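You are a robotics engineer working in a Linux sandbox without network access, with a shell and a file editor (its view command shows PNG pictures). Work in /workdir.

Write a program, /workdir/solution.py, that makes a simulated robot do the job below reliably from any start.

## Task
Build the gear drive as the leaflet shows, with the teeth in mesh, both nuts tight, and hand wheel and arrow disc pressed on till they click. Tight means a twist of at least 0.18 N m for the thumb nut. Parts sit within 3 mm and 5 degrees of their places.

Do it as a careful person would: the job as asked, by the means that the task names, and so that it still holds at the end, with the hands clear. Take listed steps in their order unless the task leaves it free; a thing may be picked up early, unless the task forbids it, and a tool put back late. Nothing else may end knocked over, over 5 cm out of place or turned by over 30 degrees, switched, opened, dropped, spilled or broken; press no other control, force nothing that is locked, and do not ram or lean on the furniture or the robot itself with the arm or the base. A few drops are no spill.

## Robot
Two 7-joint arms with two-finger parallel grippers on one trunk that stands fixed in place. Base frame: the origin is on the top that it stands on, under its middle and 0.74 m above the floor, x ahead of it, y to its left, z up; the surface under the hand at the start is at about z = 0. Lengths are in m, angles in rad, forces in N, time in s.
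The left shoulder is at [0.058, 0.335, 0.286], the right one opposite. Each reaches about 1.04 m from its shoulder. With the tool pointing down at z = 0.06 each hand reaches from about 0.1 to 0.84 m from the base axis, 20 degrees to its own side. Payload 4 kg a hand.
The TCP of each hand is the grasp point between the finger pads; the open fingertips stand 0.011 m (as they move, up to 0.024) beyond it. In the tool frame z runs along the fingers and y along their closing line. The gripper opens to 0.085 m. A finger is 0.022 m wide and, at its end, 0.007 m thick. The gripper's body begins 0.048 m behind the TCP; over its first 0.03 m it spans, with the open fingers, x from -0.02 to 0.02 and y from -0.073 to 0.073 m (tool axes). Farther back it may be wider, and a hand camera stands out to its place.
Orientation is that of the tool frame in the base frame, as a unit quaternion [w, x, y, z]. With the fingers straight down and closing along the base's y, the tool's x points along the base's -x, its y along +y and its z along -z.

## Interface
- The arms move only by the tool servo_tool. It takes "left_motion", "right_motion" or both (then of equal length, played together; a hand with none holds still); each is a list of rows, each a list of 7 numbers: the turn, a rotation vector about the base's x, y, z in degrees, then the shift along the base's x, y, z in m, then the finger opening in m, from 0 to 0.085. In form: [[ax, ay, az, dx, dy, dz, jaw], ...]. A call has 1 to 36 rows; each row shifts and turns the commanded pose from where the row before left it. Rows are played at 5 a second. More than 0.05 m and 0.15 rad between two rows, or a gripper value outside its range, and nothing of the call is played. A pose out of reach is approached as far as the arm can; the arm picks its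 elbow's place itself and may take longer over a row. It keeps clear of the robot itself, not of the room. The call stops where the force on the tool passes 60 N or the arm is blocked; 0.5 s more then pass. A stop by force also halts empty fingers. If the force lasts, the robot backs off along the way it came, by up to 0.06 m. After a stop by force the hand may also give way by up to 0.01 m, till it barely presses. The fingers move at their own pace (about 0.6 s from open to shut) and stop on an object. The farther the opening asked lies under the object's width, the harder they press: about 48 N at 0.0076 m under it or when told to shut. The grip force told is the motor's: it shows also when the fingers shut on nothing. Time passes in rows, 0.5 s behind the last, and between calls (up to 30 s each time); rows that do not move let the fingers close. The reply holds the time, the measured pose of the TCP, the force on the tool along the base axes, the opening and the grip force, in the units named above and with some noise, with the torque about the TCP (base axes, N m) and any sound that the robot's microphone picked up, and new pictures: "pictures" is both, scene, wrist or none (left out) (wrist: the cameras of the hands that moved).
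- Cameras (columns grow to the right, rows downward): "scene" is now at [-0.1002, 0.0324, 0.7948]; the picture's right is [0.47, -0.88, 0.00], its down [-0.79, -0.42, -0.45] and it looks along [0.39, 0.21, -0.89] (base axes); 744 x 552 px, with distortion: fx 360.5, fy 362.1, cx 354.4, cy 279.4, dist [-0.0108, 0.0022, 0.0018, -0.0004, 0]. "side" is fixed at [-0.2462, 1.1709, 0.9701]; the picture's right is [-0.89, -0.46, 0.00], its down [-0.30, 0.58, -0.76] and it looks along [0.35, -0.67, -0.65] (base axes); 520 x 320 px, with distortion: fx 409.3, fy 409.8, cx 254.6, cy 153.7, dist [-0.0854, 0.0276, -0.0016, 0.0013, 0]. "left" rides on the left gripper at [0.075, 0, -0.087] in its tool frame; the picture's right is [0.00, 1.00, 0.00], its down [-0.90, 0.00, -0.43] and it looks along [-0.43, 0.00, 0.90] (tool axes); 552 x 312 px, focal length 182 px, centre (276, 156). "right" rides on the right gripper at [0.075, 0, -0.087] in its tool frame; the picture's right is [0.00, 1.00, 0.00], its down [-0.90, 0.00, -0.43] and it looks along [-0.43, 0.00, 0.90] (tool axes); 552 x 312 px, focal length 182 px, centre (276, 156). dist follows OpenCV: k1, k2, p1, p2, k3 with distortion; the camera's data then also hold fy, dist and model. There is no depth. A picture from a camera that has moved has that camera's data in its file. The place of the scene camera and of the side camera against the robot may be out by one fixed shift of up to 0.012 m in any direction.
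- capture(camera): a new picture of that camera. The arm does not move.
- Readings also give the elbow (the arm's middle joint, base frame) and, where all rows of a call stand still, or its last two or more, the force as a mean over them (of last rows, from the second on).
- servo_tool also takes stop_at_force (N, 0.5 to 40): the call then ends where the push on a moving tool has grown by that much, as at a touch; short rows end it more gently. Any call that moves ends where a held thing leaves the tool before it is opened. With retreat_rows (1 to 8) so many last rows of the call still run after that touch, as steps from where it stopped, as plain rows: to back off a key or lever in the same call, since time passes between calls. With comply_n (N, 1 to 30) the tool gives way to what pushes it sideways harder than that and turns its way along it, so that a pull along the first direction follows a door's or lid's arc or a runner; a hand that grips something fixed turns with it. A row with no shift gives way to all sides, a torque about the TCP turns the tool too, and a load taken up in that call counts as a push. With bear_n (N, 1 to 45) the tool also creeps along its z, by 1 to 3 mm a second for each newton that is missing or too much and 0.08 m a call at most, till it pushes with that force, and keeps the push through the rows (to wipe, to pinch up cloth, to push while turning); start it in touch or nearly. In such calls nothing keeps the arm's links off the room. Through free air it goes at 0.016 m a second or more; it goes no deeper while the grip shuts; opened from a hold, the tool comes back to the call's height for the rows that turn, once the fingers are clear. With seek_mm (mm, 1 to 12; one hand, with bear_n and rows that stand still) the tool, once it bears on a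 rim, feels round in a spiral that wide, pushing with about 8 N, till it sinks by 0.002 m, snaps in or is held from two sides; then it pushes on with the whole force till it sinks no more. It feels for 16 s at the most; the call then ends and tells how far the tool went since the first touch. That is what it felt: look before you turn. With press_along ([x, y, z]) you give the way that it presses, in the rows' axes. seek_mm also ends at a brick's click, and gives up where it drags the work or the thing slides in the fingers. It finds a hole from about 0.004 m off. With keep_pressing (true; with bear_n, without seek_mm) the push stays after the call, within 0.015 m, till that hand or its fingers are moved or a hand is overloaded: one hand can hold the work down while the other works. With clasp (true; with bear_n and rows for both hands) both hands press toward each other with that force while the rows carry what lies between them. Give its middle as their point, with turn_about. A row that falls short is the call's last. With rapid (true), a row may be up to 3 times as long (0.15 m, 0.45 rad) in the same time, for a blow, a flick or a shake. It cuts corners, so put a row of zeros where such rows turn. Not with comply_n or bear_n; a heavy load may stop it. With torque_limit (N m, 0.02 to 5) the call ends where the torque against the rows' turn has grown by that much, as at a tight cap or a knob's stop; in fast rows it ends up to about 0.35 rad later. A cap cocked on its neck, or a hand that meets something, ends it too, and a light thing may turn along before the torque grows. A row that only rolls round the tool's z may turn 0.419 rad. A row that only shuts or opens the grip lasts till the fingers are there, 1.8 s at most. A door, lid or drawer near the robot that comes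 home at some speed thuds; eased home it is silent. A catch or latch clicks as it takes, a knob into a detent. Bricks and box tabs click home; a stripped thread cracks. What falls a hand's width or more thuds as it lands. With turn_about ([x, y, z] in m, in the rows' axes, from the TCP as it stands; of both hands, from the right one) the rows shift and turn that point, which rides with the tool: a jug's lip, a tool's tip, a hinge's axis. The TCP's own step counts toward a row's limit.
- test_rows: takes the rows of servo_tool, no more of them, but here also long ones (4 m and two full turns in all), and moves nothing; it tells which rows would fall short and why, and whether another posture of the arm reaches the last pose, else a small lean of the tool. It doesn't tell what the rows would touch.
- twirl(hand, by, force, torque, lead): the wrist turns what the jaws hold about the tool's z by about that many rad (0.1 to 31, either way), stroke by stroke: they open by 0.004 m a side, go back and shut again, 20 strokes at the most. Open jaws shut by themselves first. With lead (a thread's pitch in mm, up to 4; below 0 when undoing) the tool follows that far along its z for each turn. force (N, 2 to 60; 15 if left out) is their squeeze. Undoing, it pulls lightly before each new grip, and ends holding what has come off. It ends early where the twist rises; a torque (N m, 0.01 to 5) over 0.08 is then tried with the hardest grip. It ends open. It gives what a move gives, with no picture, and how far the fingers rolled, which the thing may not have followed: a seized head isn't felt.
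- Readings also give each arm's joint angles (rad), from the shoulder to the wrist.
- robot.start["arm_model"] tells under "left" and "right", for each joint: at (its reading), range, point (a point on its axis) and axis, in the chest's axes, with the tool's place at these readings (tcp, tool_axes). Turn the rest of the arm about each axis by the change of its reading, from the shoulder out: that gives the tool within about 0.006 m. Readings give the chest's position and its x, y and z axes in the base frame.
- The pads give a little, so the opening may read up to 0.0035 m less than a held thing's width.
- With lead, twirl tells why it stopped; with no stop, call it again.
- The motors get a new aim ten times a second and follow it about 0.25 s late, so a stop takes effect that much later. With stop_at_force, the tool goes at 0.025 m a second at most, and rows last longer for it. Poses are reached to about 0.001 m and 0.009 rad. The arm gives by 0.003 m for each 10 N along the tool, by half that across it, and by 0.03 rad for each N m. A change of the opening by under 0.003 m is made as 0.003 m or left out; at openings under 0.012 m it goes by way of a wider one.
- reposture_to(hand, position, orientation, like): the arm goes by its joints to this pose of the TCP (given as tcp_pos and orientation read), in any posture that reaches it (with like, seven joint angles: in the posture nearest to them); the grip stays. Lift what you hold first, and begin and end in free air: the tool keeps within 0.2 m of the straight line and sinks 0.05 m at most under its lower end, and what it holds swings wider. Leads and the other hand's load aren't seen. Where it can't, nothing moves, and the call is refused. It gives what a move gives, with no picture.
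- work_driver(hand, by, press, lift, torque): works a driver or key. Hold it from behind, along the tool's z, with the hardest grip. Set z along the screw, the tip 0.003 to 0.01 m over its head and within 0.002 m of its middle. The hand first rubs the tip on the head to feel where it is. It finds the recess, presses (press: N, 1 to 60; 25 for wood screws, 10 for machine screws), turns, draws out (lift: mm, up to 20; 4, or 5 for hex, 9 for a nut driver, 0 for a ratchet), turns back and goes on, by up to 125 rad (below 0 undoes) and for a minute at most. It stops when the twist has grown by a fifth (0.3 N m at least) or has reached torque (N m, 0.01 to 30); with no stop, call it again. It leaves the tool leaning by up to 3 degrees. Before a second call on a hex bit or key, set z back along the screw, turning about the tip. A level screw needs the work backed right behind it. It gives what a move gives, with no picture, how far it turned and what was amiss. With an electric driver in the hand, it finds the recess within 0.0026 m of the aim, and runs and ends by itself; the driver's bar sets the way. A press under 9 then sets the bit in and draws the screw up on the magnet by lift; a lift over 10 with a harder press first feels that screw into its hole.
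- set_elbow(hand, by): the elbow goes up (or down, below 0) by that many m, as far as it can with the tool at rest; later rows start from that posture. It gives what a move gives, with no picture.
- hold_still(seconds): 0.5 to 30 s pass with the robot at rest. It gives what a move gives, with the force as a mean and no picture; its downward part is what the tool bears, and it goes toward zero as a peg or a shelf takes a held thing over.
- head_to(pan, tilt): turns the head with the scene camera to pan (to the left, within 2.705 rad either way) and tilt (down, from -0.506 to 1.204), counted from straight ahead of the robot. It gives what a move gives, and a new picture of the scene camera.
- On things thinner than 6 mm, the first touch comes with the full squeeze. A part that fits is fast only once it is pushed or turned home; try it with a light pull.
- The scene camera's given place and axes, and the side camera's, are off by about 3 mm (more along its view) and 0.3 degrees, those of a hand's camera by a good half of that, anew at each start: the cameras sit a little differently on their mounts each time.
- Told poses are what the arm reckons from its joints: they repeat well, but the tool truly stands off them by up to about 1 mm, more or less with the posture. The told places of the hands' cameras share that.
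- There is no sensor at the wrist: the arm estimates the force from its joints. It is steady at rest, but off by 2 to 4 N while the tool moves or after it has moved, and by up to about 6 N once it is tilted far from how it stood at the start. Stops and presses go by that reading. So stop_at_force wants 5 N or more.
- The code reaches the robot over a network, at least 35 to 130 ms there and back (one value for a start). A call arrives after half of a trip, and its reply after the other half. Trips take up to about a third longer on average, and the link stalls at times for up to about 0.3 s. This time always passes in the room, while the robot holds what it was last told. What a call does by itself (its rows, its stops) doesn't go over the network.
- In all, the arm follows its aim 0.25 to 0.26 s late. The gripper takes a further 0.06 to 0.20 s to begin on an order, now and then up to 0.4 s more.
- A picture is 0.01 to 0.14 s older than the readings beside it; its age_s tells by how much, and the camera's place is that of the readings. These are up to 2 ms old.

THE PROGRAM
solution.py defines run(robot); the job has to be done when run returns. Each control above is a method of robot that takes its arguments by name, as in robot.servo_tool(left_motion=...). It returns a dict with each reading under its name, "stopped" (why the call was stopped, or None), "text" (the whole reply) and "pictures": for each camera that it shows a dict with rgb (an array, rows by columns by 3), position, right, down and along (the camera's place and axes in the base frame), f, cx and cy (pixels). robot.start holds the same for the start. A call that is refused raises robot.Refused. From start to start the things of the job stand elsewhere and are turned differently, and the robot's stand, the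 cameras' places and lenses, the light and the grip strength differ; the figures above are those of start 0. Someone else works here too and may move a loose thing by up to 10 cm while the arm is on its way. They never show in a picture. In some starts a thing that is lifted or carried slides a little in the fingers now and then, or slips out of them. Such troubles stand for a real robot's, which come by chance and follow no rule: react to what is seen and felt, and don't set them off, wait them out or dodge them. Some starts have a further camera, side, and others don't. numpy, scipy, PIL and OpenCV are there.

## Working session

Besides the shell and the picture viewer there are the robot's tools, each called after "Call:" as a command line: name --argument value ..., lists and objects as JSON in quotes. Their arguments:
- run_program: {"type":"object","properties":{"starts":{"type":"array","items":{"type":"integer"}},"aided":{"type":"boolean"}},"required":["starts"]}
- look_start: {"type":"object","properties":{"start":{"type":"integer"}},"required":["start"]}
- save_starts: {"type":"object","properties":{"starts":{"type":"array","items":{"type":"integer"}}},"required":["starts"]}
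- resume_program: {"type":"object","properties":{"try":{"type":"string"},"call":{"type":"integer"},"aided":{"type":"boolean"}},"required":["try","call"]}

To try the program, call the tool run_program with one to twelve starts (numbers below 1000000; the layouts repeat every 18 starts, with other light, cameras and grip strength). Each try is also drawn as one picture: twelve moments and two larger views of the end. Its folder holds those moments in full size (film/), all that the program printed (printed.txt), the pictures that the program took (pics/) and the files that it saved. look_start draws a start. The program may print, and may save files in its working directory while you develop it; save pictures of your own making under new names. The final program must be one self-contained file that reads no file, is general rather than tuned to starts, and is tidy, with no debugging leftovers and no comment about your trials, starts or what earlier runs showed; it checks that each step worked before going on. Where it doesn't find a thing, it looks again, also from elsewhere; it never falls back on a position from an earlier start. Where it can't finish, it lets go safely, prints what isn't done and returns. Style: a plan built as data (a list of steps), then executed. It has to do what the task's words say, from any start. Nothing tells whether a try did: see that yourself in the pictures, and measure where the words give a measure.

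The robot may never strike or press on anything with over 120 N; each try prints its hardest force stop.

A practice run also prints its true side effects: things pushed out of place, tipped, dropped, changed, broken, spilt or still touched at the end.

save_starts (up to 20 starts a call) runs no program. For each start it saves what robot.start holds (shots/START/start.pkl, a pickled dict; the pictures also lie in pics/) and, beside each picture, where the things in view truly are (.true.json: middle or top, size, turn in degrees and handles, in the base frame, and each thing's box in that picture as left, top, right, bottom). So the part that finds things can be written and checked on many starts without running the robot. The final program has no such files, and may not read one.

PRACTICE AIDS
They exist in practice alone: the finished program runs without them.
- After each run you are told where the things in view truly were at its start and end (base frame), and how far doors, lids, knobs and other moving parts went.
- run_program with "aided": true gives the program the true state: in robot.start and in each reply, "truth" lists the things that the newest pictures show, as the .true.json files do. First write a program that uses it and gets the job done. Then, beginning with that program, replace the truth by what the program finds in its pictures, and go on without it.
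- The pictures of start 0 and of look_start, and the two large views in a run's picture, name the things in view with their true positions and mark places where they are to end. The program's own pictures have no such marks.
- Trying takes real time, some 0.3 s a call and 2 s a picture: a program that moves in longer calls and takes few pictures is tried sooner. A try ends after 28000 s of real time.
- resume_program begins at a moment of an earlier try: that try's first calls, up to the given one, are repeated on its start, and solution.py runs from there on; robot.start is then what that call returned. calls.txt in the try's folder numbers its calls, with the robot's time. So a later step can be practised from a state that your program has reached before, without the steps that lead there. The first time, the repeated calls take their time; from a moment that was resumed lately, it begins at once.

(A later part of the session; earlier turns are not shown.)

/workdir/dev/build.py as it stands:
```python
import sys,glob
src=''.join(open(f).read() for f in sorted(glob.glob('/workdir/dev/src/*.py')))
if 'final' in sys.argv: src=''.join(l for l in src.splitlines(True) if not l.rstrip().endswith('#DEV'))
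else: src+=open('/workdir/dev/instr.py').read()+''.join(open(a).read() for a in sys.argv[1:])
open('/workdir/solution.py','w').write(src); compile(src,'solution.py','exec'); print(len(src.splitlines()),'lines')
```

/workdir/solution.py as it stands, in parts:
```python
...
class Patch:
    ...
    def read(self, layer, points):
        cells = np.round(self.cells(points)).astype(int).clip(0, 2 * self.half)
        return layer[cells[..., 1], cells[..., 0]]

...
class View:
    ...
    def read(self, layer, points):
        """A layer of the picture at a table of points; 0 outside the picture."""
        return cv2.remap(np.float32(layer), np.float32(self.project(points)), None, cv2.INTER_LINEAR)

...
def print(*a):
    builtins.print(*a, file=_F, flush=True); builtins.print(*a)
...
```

```bash
cd /workdir && python dev/build.py final && wc solution.py && awk 'length>120{print FILENAME": "FNR}' solution.py; grep -n -i -E "DEV|truth|log\(\"|compare\(|open\(|pickle|traceback" solution.py; python -m pyflakes solution.py 2>&1 | head; python - <<'E'
import ast,re
s=open('solution.py').read(); t=ast.parse(s)
names=[n.name for n in ast.walk(t) if isinstance(n,(ast.FunctionDef,ast.ClassDef))]
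names+=[x.id for n in t.body if isinstance(n,ast.Assign) for tg in n.targets for x in ast.walk(tg) if isinstance(x,ast.Name)]
names+=[n.attr for n in ast.walk(t) if isinstance(n,ast.Attribute) and isinstance(n.ctx,ast.Store)]
print('unused:',[n for n in set(names) if len(re.findall(r'\b'+n+r'\b',s))<2])
E
cat dev/src/35_arm.py | grep -v "#DEV"
```

```text
1748 lines
 1748 11792 92432 solution.py
python3.13: No module named pyflakes
unused: ['__str__']
# ---------------------------------------------------------------- the hand

DOWN = np.diag([-1.0, 1.0, -1.0, 1.0])
OPEN = 0.085
TRAVEL = 0.135          # height of the TCP on its way from place to place
TALLEST = 0.07          # of what else lies on the table
AMPLE = 0.035           # distance to keep from the leaflet
YAWS = np.arange(0, TURN, 18 * DEG)
TILTS = (-65 * DEG, 45 * DEG)     # between these the hand and its camera stay off the table

# Balls (x, y, z, radius) round the hand and the wrist, in the tool's frame.
HAND = np.array([(0.08, 0, -0.104, 0.02), (-0.036, 0, -0.105, 0.022), (0, 0, -0.09, 0.04),
                 (0, 0, -0.15, 0.047), (0, 0, -0.21, 0.047), (0, 0, -0.31, 0.055),
                 (0.055, 0.03, -0.15, 0.018), (0.055, -0.03, -0.15, 0.018),
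                 (0, 0.045, -0.04, 0.028), (0, -0.045, -0.04, 0.028),
                 (0, 0.022, 0.008, 0.016), (0, -0.022, 0.008, 0.016)])
# Rods (end, end, radius) round the trunk and the arms' columns.
STAND = [((0, 0, 0), (0, 0, 0.05), 0.05), ((-0.08, 0, 0.1), (0.052, 0, 0.1), 0.033),
         ((0, 0, 0.11), (-0.12, 0, 0.78), 0.025),
         ((0.06, 0.33, 0), (0.06, 0.33, 0.29), 0.05), ((0.06, -0.33, 0), (0.06, -0.33, 0.29), 0.05)]


def tool_frame(poses):
    x, y, z, yaw, tilt = np.moveaxis(np.asarray(poses, float), -1, 0)
    return frame(x, y, z, yaw, -tilt) @ DOWN


def pose_of(tool):
    yaw, tilt = np.arctan2(-tool[..., 0, 1], tool[..., 1, 1]), np.arctan2(-tool[..., 2, 0], -tool[..., 2, 2])
    return np.concatenate([tool[..., :3, 3], np.stack([yaw, tilt], -1)], -1)


def poses_that_put(points, targets, yaws, tilts):
    """The tool poses that bring points of the tool's frame to the targets."""
    poses = np.stack(np.broadcast_arrays(0.0, 0.0, 0.0, yaws, tilts), -1)
    poses[:, :3] = targets - (tool_frame(poses)[:, :3, :3] @ np.asarray(points)[..., None])[..., 0]
    return poses


def fingertip(width):
    """How far the fingertips stand beyond the TCP at an opening."""
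    return np.sqrt(0.0571 ** 2 - (width / 2 - 0.0049) ** 2) - 0.0327


def gripper_blocks(width):
    """The corners of the pads, the links and the palm, in the tool's frame."""
    tip, y = fingertip(width) / MM, width / 2 / MM
    pad = [(11, y + 1, tip), (11, y + 8, tip), (11, y + 1, tip - 38), (11, y + 16, tip - 30)]
    link = [(13.5, y + 6, tip - 38), (8, y + 29, tip - 36), (19.5, y + 3, tip - 46), (19.5, 8, -80), (8, 75, -75)]
    palm = [(14, 0, -48), (14, 40, -48), (40, 0, -80), (40, 40, -80)]
    return [np.vstack([np.multiply(block, (front, side, 1)) for front in (-1, 1)]) * MM
            for block in (pad, link, palm) for side in (-1, 1)]


def crowding(poses, points, shut, opened):
    """How much the gripper, at any opening between the two, is hemmed in by the points.

    It is 0 with room to spare, 1 at a touch and up to 9 where they are well in its way.
    """
    room = np.ones(len(poses))
    for index, tool in enumerate(tool_frame(poses) if len(points) else []):
        x, y, z = carry(np.linalg.inv(tool), points).T
        back = (fingertip(shut) - z) / MM
        deep = np.where((x > 0) & (back > 100), 100, np.interp(back, [30, 45, 80, 100], [11, 20, 20, 55]))
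        wide = opened / 2 + np.interp(back, [0, 12, 30, 36, 50], [7.5, 9, 16, 30, 73 - opened / 2 / MM]) * MM
        inner = np.where(back < 60, shut / 2 - np.abs(y), -1)
        room[index] = np.max([np.abs(x) - deep * MM, np.abs(y) - wide, inner, -2.5 * back * MM], 0).min()
    return np.clip(1 - room / (4 * MM), 0, 3) ** 2


def ways_to_right(part, place):
    """Tool poses that hold a fallen part so that swinging the hand over stands it up, and their cost."""
    axis, tip = place[:3, 2], fingertip(part.width)
    yaw, tilt, slide, deep = combinations(np.arctan2(axis[1], axis[0]) + YAWS, np.linspace(*TILTS, 12),
                                          [0, -3.5, 3.5, -7, 7], [1, 4, 8])
    poses = poses_that_put(np.c_[slide * MM, 0 * slide, tip - deep * MM], carry(place, [0, 0, part.waist]), yaw, tilt)
    tools = tool_frame(poses)
    x, y, z = (axis @ tools[:, :3, :3]).T
    left_over = np.abs(np.arctan2(-x, -z) - np.arctan2(-x, -z).clip(*TILTS))
    cost = (left_over / (10 * DEG) + np.abs(y) / (4 * DEG) + tilt ** 2 + np.arccos(-z.clip(-1, 1)) ** 2
            + (slide / 9) ** 2 - deep / 8)
    cost += 10 * (left_over > lean_of(place) - 60 * DEG)    # these only serve to move it to a better spot
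    corners = carry(tools, [(-0.011, 0, tip), (0.011, 0, tip)])[..., 2].min(1)
    sound = (np.abs(y) < 10 * DEG) & (corners > part.lowest(place) + MM)
    return poses[sound], cost[sound]


def grip_widths(part, place):
    """The openings at which the fingers may hold a part. A rolled bar may stand up between them."""
    return np.array([part.width, part.height] if part is BAR and abs(place[2, 1]) > 0.3 else [part.width])


def ways_to_take_bar(place):
    """Tool poses that have the bar between the pads, however it is rolled, and their cost."""
    x, y, z = place[:3, 0]
    way, slide, rise = combinations([1, -1], np.arange(-45, 46, 15), [0, 0.3, 0.6, 1])
    depth = fingertip(BAR.width) + np.interp(rise, [0, 1], BAR.tips) - 9 * MM * abs(place[2, 1])
    poses = poses_that_put(np.c_[slide * MM, 0 * slide, depth], place[:3, 3],
                           np.arctan2(way * y, way * x), way * np.arcsin(z))
    return poses, (slide / 45) ** 2 + 1.2 * rise ** 2


def ways_to_take(part, place):
    """Tool poses that have the part between the pads, and their cost."""
    if part is BAR:
        return ways_to_take_bar(place)
    if has_fallen(place):
        return ways_to_right(part, place)
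    yaw, tilt, slide, rise = combinations(yaw_of(place) + YAWS, np.arange(-60, 46, 15) * DEG,
                                          [0, -3, 3, -6, 6], [0, 0.3, 0.6, 1])
    axis = place[:3, 2]
    ahead, aside = axis[0] * np.cos(yaw) + axis[1] * np.sin(yaw), axis[1] * np.cos(yaw) - axis[0] * np.sin(yaw)
    edge = np.clip(tilt / (30 * DEG), -1, 1) * 7 + slide
    corner = (11 - edge * np.sign(tilt)) * np.sin(np.abs(tilt)) * MM
    height = np.interp(rise, [0, 1], part.tips) + corner
    poses = poses_that_put(np.c_[edge * MM, 0 * edge, 0 * edge + fingertip(part.width)],
                           place[:3, 3] + np.outer(height, axis), yaw, tilt + np.arctan2(-ahead, axis[2]))
    cost = np.abs(tilt) / (30 * DEG) + (slide / 6) ** 2 + 1.2 * rise ** 2 + np.abs(aside) / (8 * DEG)
    sound = (tilt == 0) | ((np.abs(edge) <= 7) & (height < part.prisms[0].high - 3 * MM))
    return poses[sound], cost[sound]


def way_out(part, place, things):
    """How much room a part can be given by a short level shift that runs it into nothing, and that shift."""
    flat = frame(*place[:2, 3], part.lowest(place), yaw_of(place))
    things = things[things[:, 2] > flat[2, 3] + MM]
    distances, turns = combinations([0.01, 0.02], [90 * DEG, -90 * DEG] if has_fallen(place) else YAWS)
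    shifts = distances[:, None] * frame(yaw=yaw_of(place) + turns)[:, :3, 0]

    def room(shift):
        points = carry(np.linalg.inv(flat), things - shift)
        met = part.contains(np.minimum(points, [1, 1, part.prisms[0].high - MM])).sum()
        return (length(points[:, :2]) - part.width / 2).min(initial=0.04) - 3 * MM * np.log1p(met)

    return max(((room(shift), shift) for shift in shifts), key=lambda result: result[0])


# ---------------------------------------------------------------- the arms

class Arm:
    """One arm: what it can reach, how it moves and what its camera sees."""

    UPPER, FORE, WRIST = 0.4208, 0.3143, 0.3095

    def __init__(self, robot, name, side, sounds):
        self.robot, self.name, self.side, self.sounds = robot, name, side, sounds
        self.shoulder = np.array([0.06, 0.33 * side, 0.286])
        self.reading = robot.start
        self.aim, self.jaw = self.tool, OPEN
        first = View(robot.start["pictures"][name])
        self.mount = within(self.tool, first.camera)
        self.wood = first.wood          # the tone of the top as this camera shows it
        self.correction = np.eye(4)     # from the camera's told place to its true one
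        self.bed = None                 # the bed's frame as this arm has measured it
        self.load, self.grip = None, None     # the part in the fingers, and its frame in the tool's

    @property
    def tool(self):
        tool = frame(*self.reading[self.name + "_tcp_pos"])
        tool[:3, :3] = Rotation.from_quat(np.roll(self.reading[self.name + "_orientation"], -1)).as_matrix()
        return tool

    @property
    def width(self):
        return self.reading[self.name + "_width"]

    @property
    def joints(self):
        return self.reading[self.name + "_joint angles"]

    @property
    def twist(self):
        return self.reading[self.name + "_wrist_torque"][2]

    @property
    def foot(self):
        """The height of the load's foot, or of its lowest point if it is not upright."""
        place = self.tool @ self.grip
        return self.load.lowest(place) if lean_of(place) > 6 * DEG else place[2, 3]

    @property
    def tips(self):
        """The height of the fingertips' lowest corner."""
        return carry(self.tool, [(x, 0, fingertip(self.width)) for x in (-0.011, 0.011)])[:, 2].min()

    def poses_to_stand(self, points, spins):
        """The tool poses that have the load at the points, as upright as can be, turned by the spins."""
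        tilt = np.arctan2(-self.grip[0, 2], -self.grip[2, 2]).clip(*TILTS)
        turned = yaw_of(tool_frame([0, 0, 0, 0, tilt]) @ self.grip)
        return poses_that_put(self.grip[:3, 3], points, np.asarray(spins) - turned, tilt)

    def balls(self):
        """Balls round the hand and what it holds, in the tool's frame."""
        if self.load is not BAR:
            return HAND
        along = carry(self.grip, np.outer(np.linspace(-0.11, 0.11, 11), [1, 0, 0]))
        return np.vstack([HAND, np.c_[along, np.full(len(along), 0.014)]])

    def postures(self, poses, spare=1.0):
        """Which of the poses lie within the joints' ranges; the centres and radii of balls round the arm."""
        tools = tool_frame(poses)
        wrist = tools[:, :3, 3] - self.WRIST * tools[:, :3, 2] - self.shoulder
        span, azimuth = length(wrist), np.arctan2(wrist[:, 1], wrist[:, 0])
        upper, fore = self.UPPER, self.FORE
        lift = (np.arccos(wrist[:, 2] / span)
                - np.arccos(np.clip((upper ** 2 - fore ** 2 + span ** 2) / (2 * upper * span), -1, 1)))
        bend = np.arccos(np.clip((span ** 2 - upper ** 2 - fore ** 2) / (2 * upper * fore), -1, 1))
        forearm = frame(yaw=azimuth, pitch=lift + bend)
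        hand = within(forearm, tools)
        swing, flex = np.arctan2(hand[:, 1, 2], hand[:, 0, 2]), np.arccos(hand[:, 2, 2].clip(-1, 1))
        roll = np.arctan2(-hand[:, 2, 1], hand[:, 2, 0])
        able = ((span > 0.255 + 0.01 * spare) & (span < 0.725 - 0.008 * spare) & (flex > 0.08)
                & (flex < 2.0 - 0.1 * spare) & (np.abs(swing) < 2.0) & (np.abs(roll) < 3.0 - 0.2 * spare))
        balls = self.balls()
        arm = (wrist + self.shoulder)[:, None] - forearm[:, None, :3, 2] * np.c_[[0.1, 0.2, 0.3]]
        return able, np.concatenate([carry(tools, balls[:, :3]), arm], 1), np.r_[balls[:, 3], [0.055] * 3]

    def reaches(self, poses, spare=1.0):
        """Which of the poses the arm can take up, clear of the robot itself."""
        able, centres, radii = self.postures(poses, spare)
        other_arm = (self.shoulder * [1, -1, 1], self.shoulder * [1, -1, 2.5], 0.075)
        for start, end, radius in [*STAND, other_arm]:
            rod = np.subtract(end, start)
            nearest = start + np.clip((centres - start) @ rod / (rod @ rod), 0, 1)[..., None] * rod
            able &= (length(centres - nearest) - radii).min(1) > radius + (5 + 5 * spare) * MM
        return able

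    def rows(self, frames):
        path = np.array([self.aim, *frames])
        turns = Rotation.from_matrix(path[1:, :3, :3] @ np.swapaxes(path[:-1, :3, :3], 1, 2))
        shifts = np.diff(path[:, :3, 3].round(4), axis=0)     # the robot counts in tenths of a millimetre
        rows = np.c_[turns.as_rotvec() / DEG, shifts, np.full(len(frames), self.jaw)]
        return {self.name + "_motion": rows.tolist()}

    def can_follow(self, frames):
        """Asks the robot whether it could lead the tool through the frames."""
        few = np.unique(np.linspace(0, len(frames) - 1, 36).round().astype(int))
        text = self.robot.test_rows(**self.rows(frames[few]))["text"]
        return "every row is in reach" in text

    def play(self, frames, **options):
        """Leads the tool through the frames, one a row. Returns why it stopped early, if it did."""
        for first in range(0, len(frames), 36):
            chunk = frames[first:first + 36]
            self.reading = self.robot.servo_tool(**self.rows(chunk), **options)
            self.sounds.add(str(self.reading.get("heard")))
            self.aim = chunk[-1]
            if self.reading["stopped"] or "bear_n" in options:
                self.aim = self.tool
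                return self.reading["stopped"]
        return None

    def line(self, goal, stride=0.04):
        count = max(1, int(np.ceil((apart(self.aim, goal) / [stride, 0.14]).max())))
        return between(self.aim, goal, np.arange(1, count + 1) / count)

    def glide(self, frames, **options):
        """Moves through free air and comes to rest."""
        stopped = self.play([*frames, frames[-1]], **options)
        if stopped:
            raise Setback(f"the {self.name} arm was stopped on its way ({stopped})")
        off = (apart(self.aim, self.tool) / [1.5 * MM, 1 * DEG]).max()
        self.aim = between(self.aim, self.tool, [1 if off > 1 else 0.4])[0]
        if off > 8:
            raise OutOfReach(f"the {self.name} arm fell short of its aim")

    def lower(self, by, force):
        """Goes down gently. Tells whether it met something before the end."""
        return bool(self.play(self.line(frame(z=-by) @ self.aim, 3 * MM), stop_at_force=force))

    def rise(self):
        """Goes straight up to the height for travel, or as far as the arm can."""
        if self.aim[2, 3] < TRAVEL - 5 * MM:
            with suppress(OutOfReach):
                self.glide(self.line(frame(z=TRAVEL - self.aim[2, 3]) @ self.aim, 0.025))

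    def set_jaw(self, opening):
        self.jaw = float(np.clip(opening, 0, OPEN))
        self.play([self.aim])

    def let_go(self):
        part, self.load = self.load, None
        self.set_jaw(part.width + 10 * MM)

    def raise_elbow(self):
        self.reading = self.robot.set_elbow(hand=self.name, by=0.2)
        self.aim = self.tool

    def unwind(self, pose):
        """Goes to a parking pose by the joints, to end with none of them wound up."""
        turn = np.roll(Rotation.from_matrix(tool_frame(pose)[:3, :3]).as_quat(), 1)
        like = [self.side * float(wrap(np.pi - pose[3])), 0.25, 0, 1.6, 0, 1.3, 0]
        self.reading = self.robot.reposture_to(hand=self.name, position=pose[:3].tolist(),
                                               orientation=turn.tolist(), like=like)
        self.aim = self.tool

    def swing(self, start, end):
        """The poses on the way between two places, each (azimuth, radius, z, yaw, tilt).

        Azimuth and radius are those of the wrist, from the shoulder.
        """
        def poses(count):
            azimuth, radius, z, yaw, tilt = np.linspace(start, end, count + 1).T
            xy = (complex(*self.shoulder[:2]) + radius * np.exp(1j * azimuth)
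                  + self.WRIST * np.sin(tilt) * np.exp(1j * yaw))
            return np.c_[xy.real, xy.imag, z, yaw, tilt]

        steps = np.diff(poses(10), axis=0)
        return poses(int(10 * max(length(steps[:, :3]).max() / 0.04, length(steps[0, 3:]) / 0.13) + 0.95))[1:]

    def routes(self, goal):
        """Ways to a pose, as lists of poses: the plain swing first, then ever wider detours."""
        poses = np.array([pose_of(self.aim), goal])
        x, y, _ = (carry(tool_frame(poses), [[0, 0, -self.WRIST]])[:, 0] - self.shoulder).T
        azimuth = np.arctan2(y, x)
        start, last = np.c_[azimuth, np.hypot(x, y), poses[:, 2], azimuth + (poses[:, 3] - azimuth) % TURN, poses[:, 4]]
        dice = np.random.default_rng(0)
        for width in np.linspace(0, 1, 1000) ** 0.25:
            end = last - [0, 0, 0, np.copysign(TURN, last[3] - start[3]) * (dice.random() < width - 0.6), 0]
            up, over = (np.r_[place[:2], max(place[2], TRAVEL), place[3:]] for place in (start, end))
            bends = up + np.sort(dice.random((2, 1)), 0) * (over - up)
            bends[:, 1:4] += width * dice.uniform([-0.25, 0, -0.6], [0.2, 0.25, 0.6], (2, 3))
            bends[:, 4] *= 1 - width * dice.random(2)
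            up[:2] += width * dice.uniform(-1, 1, 2) * [0.1, 0.04]
            corners = [start, up, *bends, over, end] if width else [start, up, over, end]
            yield np.vstack([*(self.swing(a, b) for a, b in itertools.pairwise(corners)), goal])

    def travel(self, goal, is_clear, onward=()):
        """Goes to a pose, if there is a way there and on through the onward frames. Sinks to it gently."""
        sound = (route for route in self.routes(goal)
                 if self.reaches(route[min(2, len(route) - 1):], 0).all() and is_clear(self, route))
        for route in itertools.islice(sound, 0, 30, 5):
            if self.can_follow(np.array([*tool_frame(route), *onward])):
                aloft = np.flatnonzero(route[:, 2] > TRAVEL - 0.02).max(initial=0) + 1
                self.glide([*self.line(tool_frame(route[0])), *tool_frame(route[1:aloft])])
                if aloft < len(route):
                    self.glide(self.line(tool_frame(goal), 5 * MM), stop_at_force=12)
                return True
        return False

    def look(self):
        """A picture from this hand, with the gripper masked, and the tool's frame as it was taken."""
        picture = self.robot.capture(camera=self.name)["pictures"][self.name]
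        view = View(picture, self.correction, self.wood)
        view.tool = camera_frame(picture) @ np.linalg.inv(self.mount)
        mask = np.zeros(view.hidden.shape, np.uint8)
        for block in gripper_blocks(self.width):
            cv2.fillConvexPoly(mask, cv2.convexHull(np.int32(view.project(carry(view.tool, block)).round())), 1)
        view.hidden = mask > 0
        return view
```

```bash
cd /workdir && cp solution.py dev/final_047.py && rm -rf dev/src_047 && cp -r dev/src dev/src_047 && cat tmp/chk.py
```

```text
import json,glob,numpy as np,cv2
beds={1012:(.283,.111,-38),1013:(.263,.046,-170),1014:(.364,.248,19),1015:(.253,.034,-174),1016:(.384,.304,-31),1017:(.195,.07,171),1030:(.284,.111,-38),1031:(.263,.046,-170),1032:(.364,.249,19),1033:(.251,.033,-174),1034:(.383,.305,-31),1035:(.196,.07,172)}
def proj(d,p):
    p=np.array(p)-d['position']; z=p@d['along']; return p@d['right']/z*182+276,p@d['down']/z*182+156,z,np.linalg.norm(p)
def near(s):
    out=[]
    for f in sorted(glob.glob(f'runs/035_start{s}/pics/*.json')):
        if 'scene' in f or 'side' in f or 'true' in f: continue
        d=json.load(open(f)); u,v,z,r=proj(d,[*beds[s][:2],0.04])
        if z>0 and r<0.26 and 60<u<490 and 10<v<300: out.append((f[:-4]+'png',d))
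    return out
def tile(s,f):
    im=cv2.imread(f)[:,156:396].copy(); cv2.putText(im,f'{s} {f.split("/")[-1][:-4]}',(5,15),0,0.5,(0,0,255),1); return im
t=[tile(s,near(s)[-1][0]) for s in beds]
rows=[np.hstack(t[:6]),np.hstack(t[6:])]
t=[]
for s in (1015,1030,1031,1033,1035,1012):
    x,y,a=beds[s]; a=np.radians(a)
    for f,d in near(s):
        im=cv2.imread(f).astype(float); ok=[]
        for dy in (-0.015,0.015):
            u,v,z,r=proj(d,[x+.06*np.cos(a)-dy*np.sin(a),y+.06*np.sin(a)+dy*np.cos(a),.041])
            ok.append(0<u<551 and 0<v<311 and im[int(v),int(u),0]>2*im[int(v),int(u),2]+5)
        if all(ok): t.append(tile(s,f)); break
print(len(t)); rows.append(np.hstack(t+[0*t[0]]*(6-len(t))))
cv2.imwrite('tmp/ends2.png',np.vstack(rows))
```

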